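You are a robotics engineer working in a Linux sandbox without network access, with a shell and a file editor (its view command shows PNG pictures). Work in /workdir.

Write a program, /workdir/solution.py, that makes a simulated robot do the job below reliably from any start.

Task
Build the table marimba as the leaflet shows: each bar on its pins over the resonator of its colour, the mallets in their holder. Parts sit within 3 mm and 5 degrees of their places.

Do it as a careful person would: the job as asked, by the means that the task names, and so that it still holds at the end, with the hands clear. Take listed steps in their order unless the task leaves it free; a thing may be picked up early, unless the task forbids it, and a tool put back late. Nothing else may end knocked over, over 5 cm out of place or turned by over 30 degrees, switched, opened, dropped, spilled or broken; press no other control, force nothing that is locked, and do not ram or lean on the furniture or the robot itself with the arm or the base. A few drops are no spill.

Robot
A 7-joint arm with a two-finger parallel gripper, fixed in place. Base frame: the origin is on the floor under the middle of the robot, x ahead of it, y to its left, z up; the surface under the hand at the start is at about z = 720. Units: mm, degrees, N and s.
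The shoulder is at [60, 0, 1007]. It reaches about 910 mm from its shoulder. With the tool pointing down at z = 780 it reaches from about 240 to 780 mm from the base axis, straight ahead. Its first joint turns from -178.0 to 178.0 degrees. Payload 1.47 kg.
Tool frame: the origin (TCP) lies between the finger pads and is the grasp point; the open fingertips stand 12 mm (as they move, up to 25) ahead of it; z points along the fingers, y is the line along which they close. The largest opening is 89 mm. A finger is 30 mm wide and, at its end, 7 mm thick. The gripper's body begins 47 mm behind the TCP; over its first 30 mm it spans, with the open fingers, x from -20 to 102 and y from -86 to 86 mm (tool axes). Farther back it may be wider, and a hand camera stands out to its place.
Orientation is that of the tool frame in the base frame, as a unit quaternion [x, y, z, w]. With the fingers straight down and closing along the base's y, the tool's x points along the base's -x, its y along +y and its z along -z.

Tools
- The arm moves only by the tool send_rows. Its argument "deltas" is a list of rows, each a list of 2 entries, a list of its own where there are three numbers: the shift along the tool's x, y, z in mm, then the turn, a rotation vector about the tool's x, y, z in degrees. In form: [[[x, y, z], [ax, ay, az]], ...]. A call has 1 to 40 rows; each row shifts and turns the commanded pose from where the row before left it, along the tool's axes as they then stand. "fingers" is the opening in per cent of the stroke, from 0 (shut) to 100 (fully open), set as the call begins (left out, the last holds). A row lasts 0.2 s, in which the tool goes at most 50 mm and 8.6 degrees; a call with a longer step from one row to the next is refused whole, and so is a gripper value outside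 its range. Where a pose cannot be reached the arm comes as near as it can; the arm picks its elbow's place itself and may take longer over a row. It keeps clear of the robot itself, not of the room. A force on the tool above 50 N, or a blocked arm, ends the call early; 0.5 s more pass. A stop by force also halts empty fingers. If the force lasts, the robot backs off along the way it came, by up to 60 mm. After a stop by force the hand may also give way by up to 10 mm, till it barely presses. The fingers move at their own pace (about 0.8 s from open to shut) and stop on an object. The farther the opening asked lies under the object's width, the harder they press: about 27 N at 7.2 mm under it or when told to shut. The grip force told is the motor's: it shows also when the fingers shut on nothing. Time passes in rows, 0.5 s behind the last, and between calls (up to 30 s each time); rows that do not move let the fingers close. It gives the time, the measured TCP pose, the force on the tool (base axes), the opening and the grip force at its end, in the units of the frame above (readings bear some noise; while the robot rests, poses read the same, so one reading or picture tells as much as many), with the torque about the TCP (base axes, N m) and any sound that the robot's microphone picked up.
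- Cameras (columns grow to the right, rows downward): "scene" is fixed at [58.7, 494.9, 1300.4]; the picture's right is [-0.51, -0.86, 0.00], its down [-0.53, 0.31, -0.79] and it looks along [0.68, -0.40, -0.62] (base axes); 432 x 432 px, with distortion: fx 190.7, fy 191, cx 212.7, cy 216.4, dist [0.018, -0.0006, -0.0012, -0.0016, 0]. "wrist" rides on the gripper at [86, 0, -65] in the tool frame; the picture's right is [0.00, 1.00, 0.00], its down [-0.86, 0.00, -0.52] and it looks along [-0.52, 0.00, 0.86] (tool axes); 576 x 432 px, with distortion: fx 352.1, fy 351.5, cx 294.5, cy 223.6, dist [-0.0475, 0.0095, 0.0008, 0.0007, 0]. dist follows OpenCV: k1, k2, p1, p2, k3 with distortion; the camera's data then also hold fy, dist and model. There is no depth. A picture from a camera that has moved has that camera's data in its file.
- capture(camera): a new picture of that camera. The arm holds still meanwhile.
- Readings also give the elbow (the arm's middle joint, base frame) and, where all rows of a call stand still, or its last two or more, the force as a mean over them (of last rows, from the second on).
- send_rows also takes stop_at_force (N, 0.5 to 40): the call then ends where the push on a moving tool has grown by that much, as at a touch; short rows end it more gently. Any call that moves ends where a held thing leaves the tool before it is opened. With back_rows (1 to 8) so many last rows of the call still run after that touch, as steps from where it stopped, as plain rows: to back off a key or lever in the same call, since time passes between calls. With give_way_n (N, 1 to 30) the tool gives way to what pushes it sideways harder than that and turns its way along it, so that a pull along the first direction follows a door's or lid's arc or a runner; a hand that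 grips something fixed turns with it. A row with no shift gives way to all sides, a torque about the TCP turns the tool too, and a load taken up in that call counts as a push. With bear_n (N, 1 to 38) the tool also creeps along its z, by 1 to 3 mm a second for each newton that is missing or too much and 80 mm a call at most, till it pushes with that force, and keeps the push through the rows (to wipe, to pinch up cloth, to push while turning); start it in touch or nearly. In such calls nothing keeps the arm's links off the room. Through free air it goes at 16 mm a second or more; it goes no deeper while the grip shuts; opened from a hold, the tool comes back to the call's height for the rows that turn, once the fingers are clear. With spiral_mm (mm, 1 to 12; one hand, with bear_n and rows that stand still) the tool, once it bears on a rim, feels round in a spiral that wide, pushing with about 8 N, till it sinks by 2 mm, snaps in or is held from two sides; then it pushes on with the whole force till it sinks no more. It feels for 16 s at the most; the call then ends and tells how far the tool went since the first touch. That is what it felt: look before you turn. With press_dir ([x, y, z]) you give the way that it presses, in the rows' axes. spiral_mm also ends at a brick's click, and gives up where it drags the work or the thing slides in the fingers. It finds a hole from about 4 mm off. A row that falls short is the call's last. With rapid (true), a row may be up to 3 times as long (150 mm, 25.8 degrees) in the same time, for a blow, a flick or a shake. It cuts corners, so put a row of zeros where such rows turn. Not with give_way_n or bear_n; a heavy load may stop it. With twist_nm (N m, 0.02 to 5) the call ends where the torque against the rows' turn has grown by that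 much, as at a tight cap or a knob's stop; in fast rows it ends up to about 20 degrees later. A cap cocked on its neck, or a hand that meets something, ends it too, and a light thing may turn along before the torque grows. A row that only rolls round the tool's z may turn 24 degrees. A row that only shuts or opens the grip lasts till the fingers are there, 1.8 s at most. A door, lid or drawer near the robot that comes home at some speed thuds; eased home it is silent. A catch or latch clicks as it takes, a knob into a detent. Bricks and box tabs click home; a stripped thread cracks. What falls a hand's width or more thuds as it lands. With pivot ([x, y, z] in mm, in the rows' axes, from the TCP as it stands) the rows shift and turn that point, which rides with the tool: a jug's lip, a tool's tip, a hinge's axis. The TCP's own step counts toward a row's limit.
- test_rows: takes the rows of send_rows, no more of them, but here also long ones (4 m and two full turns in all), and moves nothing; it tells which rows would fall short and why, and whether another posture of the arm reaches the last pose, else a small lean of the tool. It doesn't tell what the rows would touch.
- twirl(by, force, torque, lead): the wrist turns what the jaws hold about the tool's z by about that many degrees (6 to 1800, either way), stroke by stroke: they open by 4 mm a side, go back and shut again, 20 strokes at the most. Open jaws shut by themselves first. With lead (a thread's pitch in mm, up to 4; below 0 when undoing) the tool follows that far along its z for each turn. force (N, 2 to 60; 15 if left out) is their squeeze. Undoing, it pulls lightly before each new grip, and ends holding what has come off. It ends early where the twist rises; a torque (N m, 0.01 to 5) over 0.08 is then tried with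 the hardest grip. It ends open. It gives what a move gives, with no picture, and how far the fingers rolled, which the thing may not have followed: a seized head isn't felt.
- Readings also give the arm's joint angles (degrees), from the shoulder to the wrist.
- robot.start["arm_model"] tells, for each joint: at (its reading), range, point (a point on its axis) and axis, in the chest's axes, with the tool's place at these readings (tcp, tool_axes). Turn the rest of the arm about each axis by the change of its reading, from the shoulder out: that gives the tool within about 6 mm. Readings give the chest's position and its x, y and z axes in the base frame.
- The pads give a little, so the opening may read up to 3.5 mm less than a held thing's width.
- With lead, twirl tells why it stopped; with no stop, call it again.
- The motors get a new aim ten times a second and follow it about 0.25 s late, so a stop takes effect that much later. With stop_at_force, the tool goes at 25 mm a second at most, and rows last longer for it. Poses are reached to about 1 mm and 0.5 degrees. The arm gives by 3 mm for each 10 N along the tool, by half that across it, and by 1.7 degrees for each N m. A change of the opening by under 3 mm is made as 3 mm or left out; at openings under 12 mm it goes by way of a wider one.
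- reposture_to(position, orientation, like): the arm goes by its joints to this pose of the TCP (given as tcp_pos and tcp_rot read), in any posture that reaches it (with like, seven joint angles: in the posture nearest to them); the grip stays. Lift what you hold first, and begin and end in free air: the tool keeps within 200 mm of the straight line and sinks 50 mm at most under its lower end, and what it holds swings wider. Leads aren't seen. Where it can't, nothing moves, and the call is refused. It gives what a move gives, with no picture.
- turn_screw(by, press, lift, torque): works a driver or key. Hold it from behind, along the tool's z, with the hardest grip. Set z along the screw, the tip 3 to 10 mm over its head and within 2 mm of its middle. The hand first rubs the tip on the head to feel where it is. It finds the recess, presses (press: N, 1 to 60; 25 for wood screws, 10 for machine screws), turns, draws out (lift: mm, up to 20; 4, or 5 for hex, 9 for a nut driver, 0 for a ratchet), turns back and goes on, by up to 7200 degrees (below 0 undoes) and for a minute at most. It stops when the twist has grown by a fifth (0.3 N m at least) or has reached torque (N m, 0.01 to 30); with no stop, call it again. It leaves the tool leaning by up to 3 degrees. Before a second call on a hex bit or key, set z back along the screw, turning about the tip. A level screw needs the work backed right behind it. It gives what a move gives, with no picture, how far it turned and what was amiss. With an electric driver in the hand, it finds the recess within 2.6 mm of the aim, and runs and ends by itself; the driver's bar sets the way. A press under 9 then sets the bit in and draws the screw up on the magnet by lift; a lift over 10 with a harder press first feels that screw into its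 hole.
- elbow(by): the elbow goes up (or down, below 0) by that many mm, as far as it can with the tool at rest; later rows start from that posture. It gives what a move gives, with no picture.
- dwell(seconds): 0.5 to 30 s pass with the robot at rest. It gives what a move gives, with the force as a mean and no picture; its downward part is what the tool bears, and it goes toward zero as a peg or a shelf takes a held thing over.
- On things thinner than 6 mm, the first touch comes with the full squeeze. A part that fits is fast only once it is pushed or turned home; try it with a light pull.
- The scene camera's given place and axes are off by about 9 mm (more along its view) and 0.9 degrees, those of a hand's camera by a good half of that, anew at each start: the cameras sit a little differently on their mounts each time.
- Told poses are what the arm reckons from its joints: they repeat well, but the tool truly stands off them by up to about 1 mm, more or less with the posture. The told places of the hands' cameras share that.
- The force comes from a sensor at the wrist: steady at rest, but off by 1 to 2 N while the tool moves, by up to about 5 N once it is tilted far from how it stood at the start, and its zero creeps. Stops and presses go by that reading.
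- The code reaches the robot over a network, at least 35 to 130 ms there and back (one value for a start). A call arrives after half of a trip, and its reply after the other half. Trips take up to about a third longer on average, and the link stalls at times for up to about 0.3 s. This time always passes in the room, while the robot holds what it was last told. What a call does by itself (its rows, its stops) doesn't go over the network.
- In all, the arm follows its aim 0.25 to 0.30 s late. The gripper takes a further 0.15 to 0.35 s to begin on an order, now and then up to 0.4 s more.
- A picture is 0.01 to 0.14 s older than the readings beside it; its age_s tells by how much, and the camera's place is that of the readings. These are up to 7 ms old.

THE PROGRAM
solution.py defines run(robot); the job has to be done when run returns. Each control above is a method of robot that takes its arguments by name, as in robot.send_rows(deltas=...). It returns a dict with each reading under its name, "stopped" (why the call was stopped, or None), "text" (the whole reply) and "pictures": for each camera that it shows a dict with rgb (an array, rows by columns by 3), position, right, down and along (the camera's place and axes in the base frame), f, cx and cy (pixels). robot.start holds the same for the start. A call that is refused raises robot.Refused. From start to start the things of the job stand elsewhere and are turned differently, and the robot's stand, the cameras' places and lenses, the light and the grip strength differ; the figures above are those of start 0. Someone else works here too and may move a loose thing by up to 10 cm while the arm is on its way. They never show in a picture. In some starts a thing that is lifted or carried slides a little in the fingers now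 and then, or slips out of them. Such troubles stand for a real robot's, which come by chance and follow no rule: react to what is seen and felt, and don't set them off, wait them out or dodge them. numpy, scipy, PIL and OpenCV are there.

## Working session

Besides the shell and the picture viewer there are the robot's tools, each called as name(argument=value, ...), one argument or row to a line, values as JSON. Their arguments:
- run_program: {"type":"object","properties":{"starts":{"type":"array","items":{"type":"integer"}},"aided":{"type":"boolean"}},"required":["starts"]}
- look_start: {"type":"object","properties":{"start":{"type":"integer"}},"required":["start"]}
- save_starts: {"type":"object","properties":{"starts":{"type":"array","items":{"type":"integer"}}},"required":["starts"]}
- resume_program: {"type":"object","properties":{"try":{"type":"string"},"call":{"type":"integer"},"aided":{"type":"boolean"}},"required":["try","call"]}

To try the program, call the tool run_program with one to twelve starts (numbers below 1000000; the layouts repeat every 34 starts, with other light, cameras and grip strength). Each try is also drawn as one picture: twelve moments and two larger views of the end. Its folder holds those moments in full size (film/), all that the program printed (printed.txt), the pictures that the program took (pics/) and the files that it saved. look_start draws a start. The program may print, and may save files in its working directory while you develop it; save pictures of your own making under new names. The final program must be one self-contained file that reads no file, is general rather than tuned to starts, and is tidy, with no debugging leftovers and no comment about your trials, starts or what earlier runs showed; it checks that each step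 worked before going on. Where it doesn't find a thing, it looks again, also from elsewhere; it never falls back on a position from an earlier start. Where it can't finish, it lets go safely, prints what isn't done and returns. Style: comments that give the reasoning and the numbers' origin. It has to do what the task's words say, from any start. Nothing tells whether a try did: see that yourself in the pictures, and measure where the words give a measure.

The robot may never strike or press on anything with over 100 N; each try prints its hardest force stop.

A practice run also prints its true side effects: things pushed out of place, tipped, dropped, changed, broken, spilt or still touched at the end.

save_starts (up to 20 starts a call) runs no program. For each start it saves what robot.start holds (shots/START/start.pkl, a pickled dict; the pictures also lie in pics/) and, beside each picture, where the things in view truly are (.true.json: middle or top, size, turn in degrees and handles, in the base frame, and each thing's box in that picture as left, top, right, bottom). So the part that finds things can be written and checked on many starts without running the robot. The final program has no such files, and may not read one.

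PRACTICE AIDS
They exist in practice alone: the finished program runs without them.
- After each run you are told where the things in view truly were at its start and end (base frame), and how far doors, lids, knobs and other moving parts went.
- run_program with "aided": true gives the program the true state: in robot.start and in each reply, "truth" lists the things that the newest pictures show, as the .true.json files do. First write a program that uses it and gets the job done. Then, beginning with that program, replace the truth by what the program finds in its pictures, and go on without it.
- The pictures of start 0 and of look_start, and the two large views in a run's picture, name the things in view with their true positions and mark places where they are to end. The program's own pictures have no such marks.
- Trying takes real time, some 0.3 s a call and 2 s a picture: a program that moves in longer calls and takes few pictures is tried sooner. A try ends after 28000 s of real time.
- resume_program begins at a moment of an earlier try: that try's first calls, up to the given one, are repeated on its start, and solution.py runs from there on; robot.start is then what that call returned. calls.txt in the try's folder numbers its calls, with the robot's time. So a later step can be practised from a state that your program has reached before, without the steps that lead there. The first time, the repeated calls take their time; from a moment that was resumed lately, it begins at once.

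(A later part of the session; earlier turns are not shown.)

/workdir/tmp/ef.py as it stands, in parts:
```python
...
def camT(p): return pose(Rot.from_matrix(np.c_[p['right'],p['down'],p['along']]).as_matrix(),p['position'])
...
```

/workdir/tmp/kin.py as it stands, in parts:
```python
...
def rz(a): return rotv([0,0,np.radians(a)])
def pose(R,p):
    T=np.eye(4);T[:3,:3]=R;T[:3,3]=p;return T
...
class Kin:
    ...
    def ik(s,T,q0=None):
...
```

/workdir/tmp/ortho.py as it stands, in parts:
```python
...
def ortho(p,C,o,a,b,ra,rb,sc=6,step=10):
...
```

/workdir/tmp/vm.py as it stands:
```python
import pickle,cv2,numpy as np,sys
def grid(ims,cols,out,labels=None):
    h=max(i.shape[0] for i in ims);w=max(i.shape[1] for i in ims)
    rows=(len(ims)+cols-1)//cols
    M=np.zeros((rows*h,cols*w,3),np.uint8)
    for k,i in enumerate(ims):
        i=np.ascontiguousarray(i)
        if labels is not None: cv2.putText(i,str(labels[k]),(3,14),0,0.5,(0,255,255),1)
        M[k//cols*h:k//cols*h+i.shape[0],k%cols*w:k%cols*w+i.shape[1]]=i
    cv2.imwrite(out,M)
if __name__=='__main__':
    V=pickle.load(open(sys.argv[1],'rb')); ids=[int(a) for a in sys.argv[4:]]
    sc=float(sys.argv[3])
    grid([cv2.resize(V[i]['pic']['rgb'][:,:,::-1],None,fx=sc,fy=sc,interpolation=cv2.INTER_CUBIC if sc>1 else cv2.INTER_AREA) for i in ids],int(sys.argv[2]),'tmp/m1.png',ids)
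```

run_program(
  starts=[0],
)

```text
start 0: the program ran to its end; ended at 105 s after 87 calls; force stops 0; side effects: none; picture: runs/006_start0/film.png
truly, at the start (base frame, mm): red resonator middle [713.0, 320.0, 743.0], turned -8.0 degrees; red marimba bar middle [493.0, -300.0, 742.0], turned -90.0 degrees; orange resonator middle [640.0, -245.0, 777.0], turned -90.0 degrees; orange marimba bar middle [493.0, 255.0, 742.0], turned -90.0 degrees; yellow resonator middle [728.0, 406.0, 773.0], turned -159.0 degrees; yellow marimba bar middle [493.0, 365.0, 742.0], turned -90.0 degrees; green resonator middle [679.0, -363.0, 769.0], turned 180.0 degrees; green marimba bar middle [493.0, -245.0, 742.0], turned -90.0 degrees; teal resonator middle [681.0, 233.0, 765.0], turned -103.0 degrees; teal marimba bar middle [414.0, 454.0, 737.0], turned 59.0 degrees; blue resonator middle [713.0, -261.0, 761.0], turned -30.0 degrees; blue marimba bar middle [480.0, -385.0, 740.0], turned -96.0 degrees; purple resonator middle [640.0, 365.0, 757.0], turned -90.0 degrees; purple marimba bar middle [493.0, 310.0, 742.0], turned -90.0 degrees; inlaid front panel middle [501.0, 10.0, 753.0], turned -90.0 degrees; pin rail middle [457.0, 10.0, 745.0], turned -90.0 degrees
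truly, at the end (base frame, mm): red resonator middle [713.0, 320.0, 743.0], turned -8.0 degrees; red marimba bar middle [493.0, -300.0, 742.0], turned -90.0 degrees; orange resonator middle [640.0, -245.0, 777.0], turned -90.0 degrees; orange marimba bar middle [493.0, 255.0, 742.0], turned -90.0 degrees; yellow resonator middle [728.0, 406.0, 773.0], turned -159.0 degrees; yellow marimba bar middle [493.0, 365.0, 742.0], turned -90.0 degrees; green resonator middle [679.0, -363.0, 769.0], turned 180.0 degrees; green marimba bar middle [493.0, -245.0, 742.0], turned -90.0 degrees; teal resonator middle [681.0, 233.0, 765.0], turned -103.0 degrees; teal marimba bar middle [414.0, 454.0, 737.0], turned 59.0 degrees; purple resonator middle [640.0, 365.0, 757.0], turned -90.0 degrees; purple marimba bar middle [493.0, 310.0, 742.0], turned -90.0 degrees; inlaid front panel middle [501.0, 10.0, 753.0], turned -90.0 degrees; pin rail middle [457.0, 10.0, 745.0], turned -90.0 degrees; pin rail middle [415.0, 10.0, 745.0], turned -90.0 degrees
0.2, -0.5, 0.6]
  up [440.4, 589.9, 765.7] [0.3, -0.5, 0.6]
touch 0 2.0999999999999943 stopped in row 7: the force on the tool changed by as much as was asked; the commanded pose now lies on the row's line, as far along as the tool got [440.3, 589.8, 744.3] [0.0, -0.2, 0.7]
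   [440.4, 589.9, 744.3] [0.1, 0.0, 0.3]
  up [440.2, 589.6, 764.1] [-0.1, 0.4, 0.2]
dwell 84.7 [440.2, 589.6, 859.7] [1.0, 0.001, 0.001, -0.001]
dwell 85.8 [440.2, 589.6, 859.7] [1.0, 0.001, 0.001, -0.001]
dwell 86.9 [440.2, 589.6, 859.7] [1.0, 0.001, 0.001, -0.001]
dwell 88.0 [440.2, 589.6, 859.7] [1.0, 0.001, 0.001, -0.001]
[0, 0, 0] 88.8 [440.2, 589.6, 859.7] [1.0, 0.001, 0.001, -0.001]
[0.3, 0, 0] 89.6 [440.2, 589.6, 859.7] [1.0, 0.001, 0.001, -0.001]
[0.3, 0, 0] 90.4 [440.2, 589.6, 859.7] [1.0, 0.001, 0.001, -0.001]
[0.3, 0, 0] 91.2 [440.2, 589.6, 859.7] [1.0, 0.001, 0.001, -0.001]
[0, 0.5, 0] 92.0 [441.3, 589.3, 860.1] [1.0, 0.001, 0.001, -0.001]
[0, 0.5, 0] 92.8 [441.1, 589.4, 860.1] [1.0, 0.001, 0.001, -0.001]
[0, 0, 0.5] 93.6 [441.2, 589.4, 860.1] [1.0, 0.001, 0.001, -0.001]
[0, 0, 0.5] 94.4 [441.0, 589.1, 858.6] [1.0, 0.001, 0.001, -0.001]
[20, 0, 0] 95.4 [460.6, 588.8, 858.5] [1.0, 0.001, 0.001, -0.002]
[0, 0, 0] 96.2 [460.6, 588.7, 858.5] [1.0, 0.001, 0.001, -0.001]
[-20, 0, 0] 97.2 [440.8, 588.8, 859.9] [1.0, 0.001, 0.001, -0.002]
[0, 0, 0] 98.0 [440.9, 588.6, 859.4] [1.0, 0.001, 0.001, -0.001]
[0, 20, 0] 98.9 [440.2, 569.1, 858.8] [1.0, 0.001, 0.001, -0.002]
[0, 0, 0] 99.7 [440.3, 569.1, 858.7] [1.0, 0.001, 0.001, -0.001]
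0 100.5 [440.3, 569.1, 858.7] [1.0, 0.001, 0.001, -0.001] [527.  569.  923.4] [    0.8 -1000.     -4. ]
0.2 101.4 [440.3, 569.1, 858.7] [1.0, 0.001, 0.001, -0.001] [527.  569.  923.5] [    0.8 -1000.     -4. ]
0.2 102.3 [441.2, 568.6, 858.9] [1.0, -0.003, 0.001, -0.001] [528.  567.5 923.6] [   -7.7 -1000.     -4.1]
0.2 103.2 [441.1, 568.6, 858.8] [1.0, -0.003, 0.001, -0.001] [527.9 567.5 923.5] [   -7.6 -1000.     -4. ]
-0.2 104.1 [441.1, 568.6, 858.8] [1.0, -0.003, 0.001, -0.001] [527.9 567.5 923.6] [   -7.6 -1000.     -4. ]
-0.2 105.0 [441.1, 568.6, 858.8] [1.0, -0.003, 0.001, -0.001] [527.9 567.5 923.6] [   -7.6 -1000.     -4. ]
{'stopped': None, 'text': 'would fall short: row 2 (row 2: the arm is stretched; short by 658.0 mm and 0.0 degrees; no clear posture reaches the last pose from here)', 'would fall short': 'row 2 (row 2: the arm is stretched; short by 658.0 mm and 0.0 degrees; no clear posture reaches the last pose from here)', 'pictures': {}}
```

```bash
cd /workdir; head -50 runs/006*/printed.txt | cut -c1-220
```

```text
100 0 88.7
100 90 88.7
100 -90 88.7
100 150 88.7
35 0 30.8
35 90 30.8
35 -90 30.8
35 150 30.8
no ik
100 49.0 88.7 0.2 [440.3, 589.8, 860.1]
70 50.5 61.9 0.1 [440.3, 589.8, 860.1]
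50 52.0 43.9 0.0 [440.3, 589.8, 860.1]
30 53.5 26.8 0.0 [440.3, 589.8, 860.1]
15 54.8 12.8 0.0 [440.3, 589.8, 860.1]
5 56.1 4.0 0.1 [440.3, 589.8, 860.1]
0 57.5 0.0 21.8 [440.3, 589.8, 860.1]
touch 100 3.1000000000000014 stopped in row 13: the force on the tool changed by as much as was asked; the commanded pose now lies on the row's line, as far along as the tool got [440.1, 589.3, 732.4] [0.3, 0.4, 1.0]
time_s: 62.9
tcp_pos: [440.1, 589.3, 732.4]
tcp_rot: [1.0, 0.0, 0.0, 0.0]
force: [0.3, 0.4, 1.0]
torque: [-0.03, 0.03, 0.0]
grip_width: 88.7
grasp_force: 0.9
joint angles: [57.3, 65.7, -0.2, 53.7, 0.2, 60.6, 57.0]
elbow: [216.0, 243.1, 1080.3]
joints allow a turn about the tool's z of: [130.0, -250.0]
chest position: [0.0, -0.0, 1007.1]
chest axes: [[1.0, 0.0, 0.0], [0.0, 1.0, 0.0], [0.0, 0.0, 1.0]]
stopped in row 13: the force on the tool changed by as much as was asked; the commanded pose now lies on the row's line, as far along as the tool got
   [440.1, 589.3, 732.4] [0.2, 0.2, 0.9]
  up [440.1, 589.5, 752.3] [0.3, 0.0, -0.1]
touch 50 2.3999999999999915 stopped in row 9: the force on the tool changed by as much as was asked; the commanded pose now lies on the row's line, as far along as the tool got [440.4, 590.0, 743.7] [-0.2, -0.1, 0.7]
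   [440.5, 590.1, 743.7] [0.1, 0.0, 0.3]
  up [440.4, 590.1, 764.5] [-0.4, -0.1, 0.8]
touch 30 2.0 stopped in row 7: the force on the tool changed by as much as was asked; the commanded pose now lies on the row's line, as far along as the tool got [440.3, 589.8, 745.2] [0.1, -0.6, 1.0]
   [440.4, 590.0, 745.2] [0.2, -0.5, 0.6]
  up [440.4, 589.9, 765.7] [0.3, -0.5, 0.6]
touch 0 2.0999999999999943 stopped in row 7: the force on the tool changed by as much as was asked; the commanded pose now lies on the row's line, as far along as the tool got [440.3, 589.8, 744.3] [0.0, -0.2, 0.7]
   [440.4, 589.9, 744.3] [0.1, 0.0, 0.3]
  up [440.2, 589.6, 764.1] [-0.1, 0.4, 0.2]
dwell 84.7 [440.2, 589.6, 859.7] [1.0, 0.001, 0.001, -0.001]
dwell 85.8 [440.2, 589.6, 859.7] [1.0, 0.001, 0.001, -0.001]
dwell 86.9 [440.2, 589.6, 859.7] [1.0, 0.001, 0.001, -0.001]
dwell 88.0 [440.2, 589.6, 859.7] [1.0, 0.001, 0.001, -0.001]
[0, 0, 0] 88.8 [440.2, 589.6, 859.7] [1.0, 0.001, 0.001, -0.001]
[0.3, 0, 0] 89.6 [440.2, 589.6, 859.7] [1.0, 0.001, 0.001, -0.001]
[0.3, 0, 0] 90.4 [440.2, 589.6, 859.7] [1.0, 0.001, 0.001, -0.001]
[0.3, 0, 0] 91.2 [440.2, 589.6, 859.7] [1.0, 0.001, 0.001, -0.001]
[0, 0.5, 0] 92.0 [441.3, 589.3, 860.1] [1.0, 0.001, 0.001, -0.001]
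```

```bash
cd /workdir; cat > tmp/grip.py <<'E'
from ortho import *
V=pickle.load(open('runs/006_start0/views.pkl','rb'))
ims=[]
for i in (0,1,3,4,5,6):
    v=V[i];T=pose(Rot.from_quat(v['r']['tcp_rot']).as_matrix(),v['r']['tcp_pos'])
    C=np.linalg.inv(T)@camT(v['pic'])
    ims.append(ortho(v['pic'],C,[0,0,0],Y if i in(0,3,4) else X,-Z,(-130,130),(-50,260),sc=2.1,step=20))
grid(ims,3,'tmp/m1.png')
ims=[v['pic']['rgb'][:,:,::-1] for v in V[8:14]]
grid(ims,3,'tmp/m2.png')
E
python3 tmp/grip.py
```

```text
(no output)
```

View /workdir/tmp/m1.png

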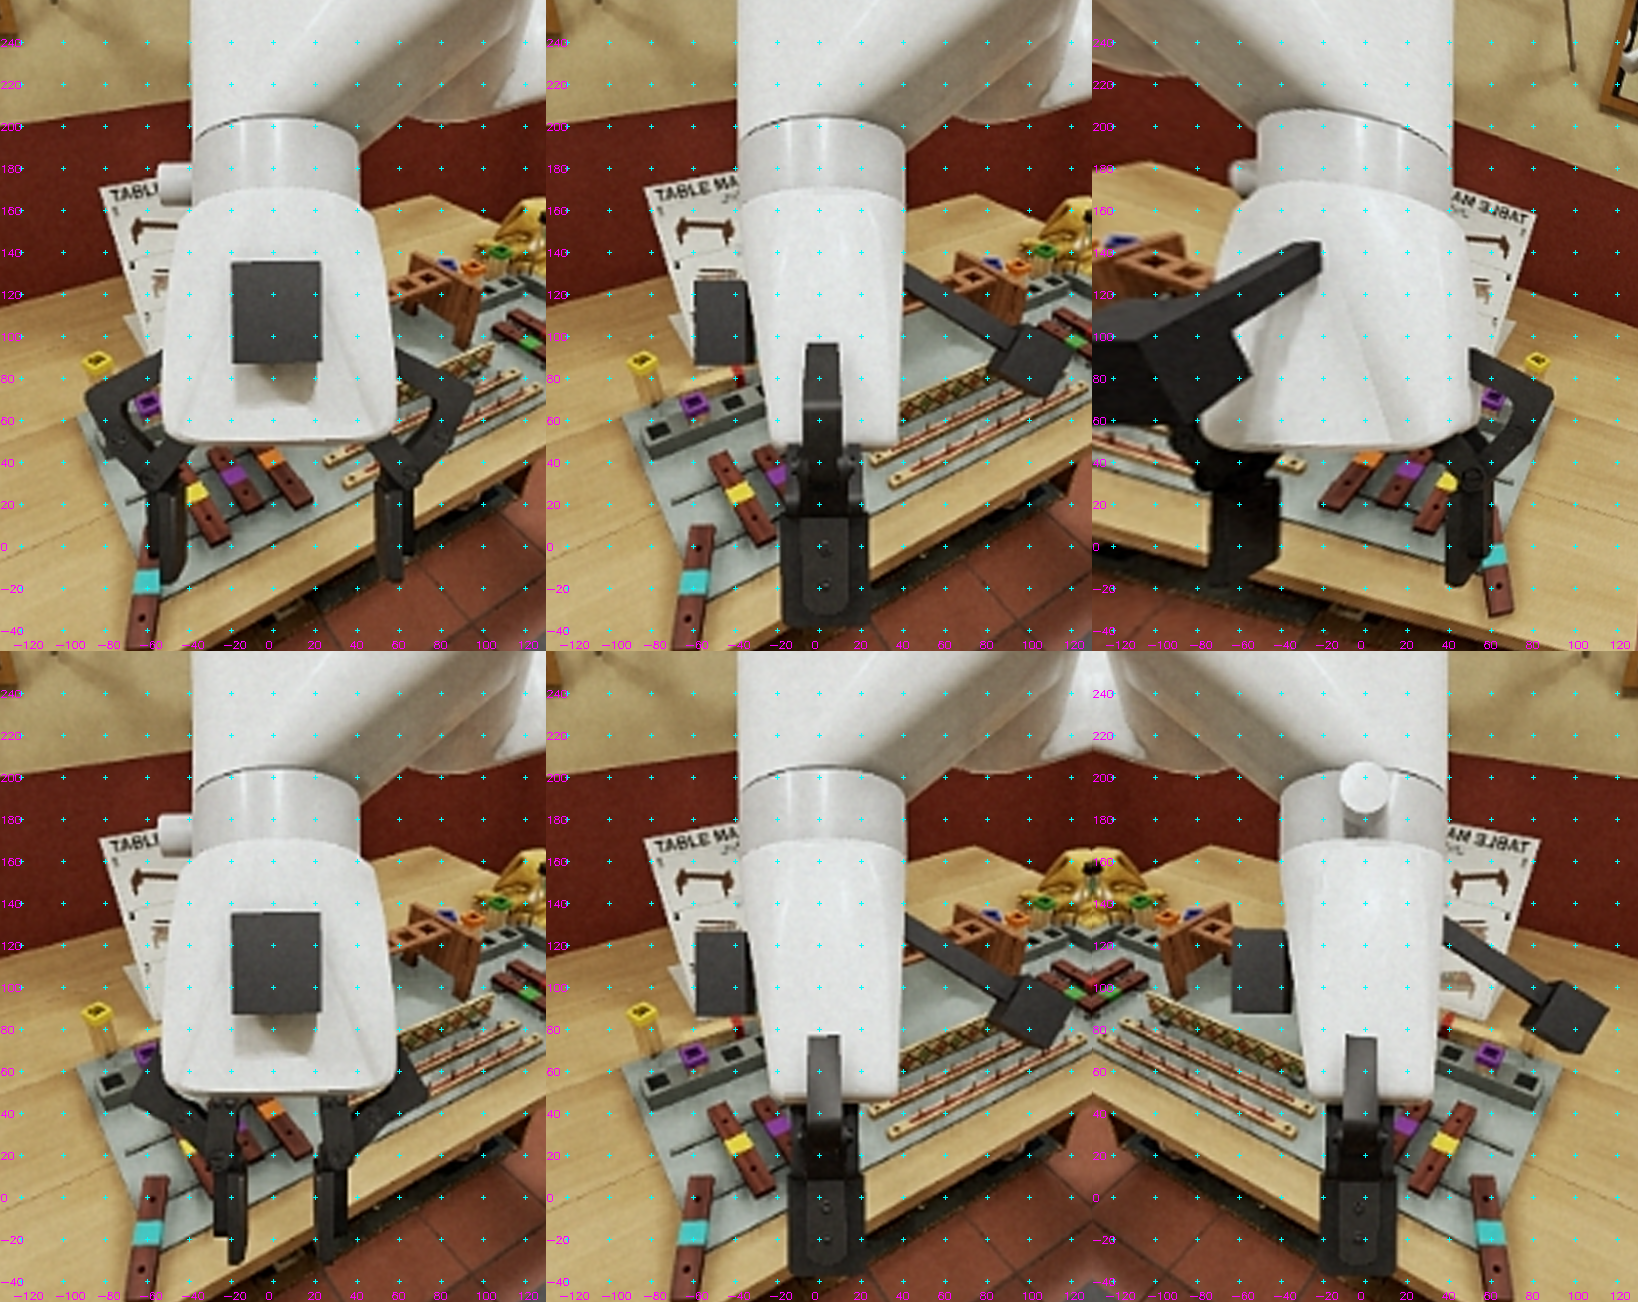

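View /workdir/tmp/m2.png

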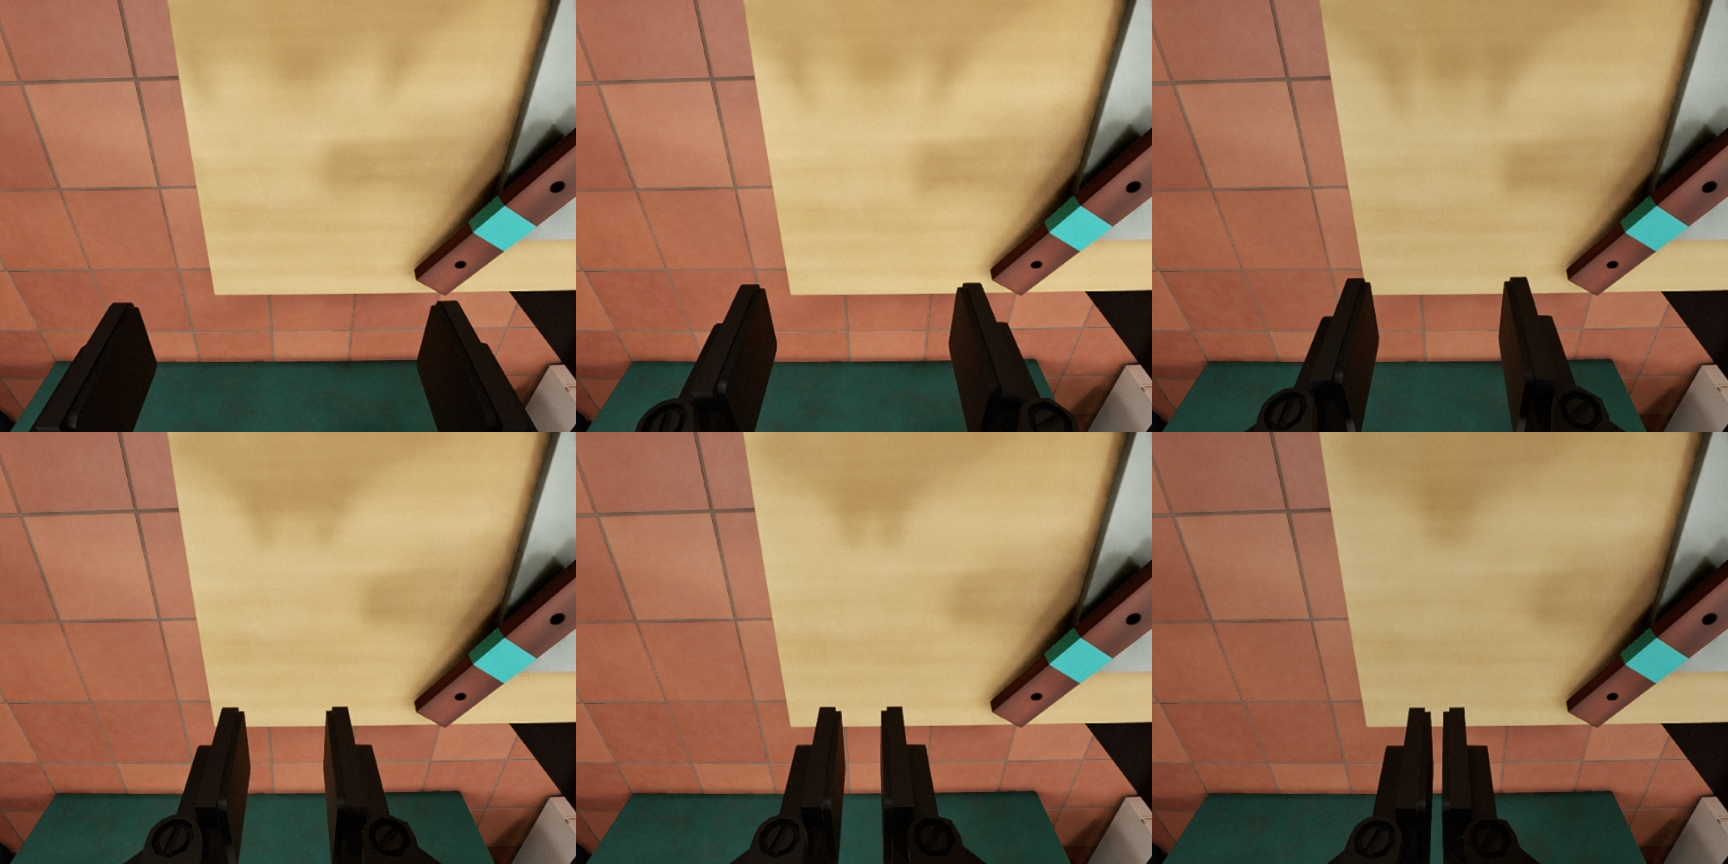

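```bash
cd /workdir; cat tmp/kin.py > solution.py; cat >> solution.py <<'E'
import pickle,time
np.set_printoptions(precision=2,suppress=True)
def run(robot):
    k=Kin(robot.start)
    C=pose(np.c_[[0,1,0],[-0.8561,0,-0.5168],[-0.5168,0,0.8561]],[86,0,-65])
    out=[];truth={}
    def view(cam,at,yaw):
        a=np.array(at,float)-cam;a/=np.linalg.norm(a);up=rz(yaw)[:,0];d=-(up-(up@a)*a);d/=np.linalg.norm(d)
        T=pose(np.c_[np.cross(d,a),d,a],cam)@np.linalg.inv(C)
        q=k.ik(T)
        if q is None or np.any(q<k.lim[:,0]+2) or np.any(q>k.lim[:,1]-2):
            print('no ik',at,yaw,q); return
        try: r=robot.reposture_to(position=T[:3,3].tolist(),orientation=Rot.from_matrix(T[:3,:3]).as_quat().tolist(),like=q.tolist())
        except robot.Refused as e:
            print('refused',at,yaw,e); return
        c=robot.capture(camera='wrist')
        out.append(dict(r={a:b for a,b in r.items() if a!='pictures'},pic=c['pictures']['wrist'],truth=c['truth']))
    view(np.array([520,0,1270]),[520,0,720],0)
    tr=robot.start['truth']; tr=tr['things'] if isinstance(tr,dict) else tr
    P=[t for t in tr if 'panel' in t['name']][0]['centre']
    F=np.array([P[0]+124,P[1]+5,0])
    view(F+[-90,330,1160],F+[-70,350,740],0)
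    view(F+[-10,430,1100],F+[-30,350,740],70)
    view(F+[-30,230,1090],F+[0,60,830],90)
    view(F+[-150,0,1110],F+[30,0,830],155)
    view(F+[-110,0,1130],F+[-150,0,740],0)
    view(F+[-30,-230,1090],F+[0,-60,830],-90)
    view(F+[-10,-410,1120],F+[-30,-340,740],-70)
    view(F+[-90,-320,1160],F+[-70,-340,740],0)
    pickle.dump(dict(F=F,views=out,start=robot.start),open('views.pkl','wb'))
E
```

```text
(no output)
```

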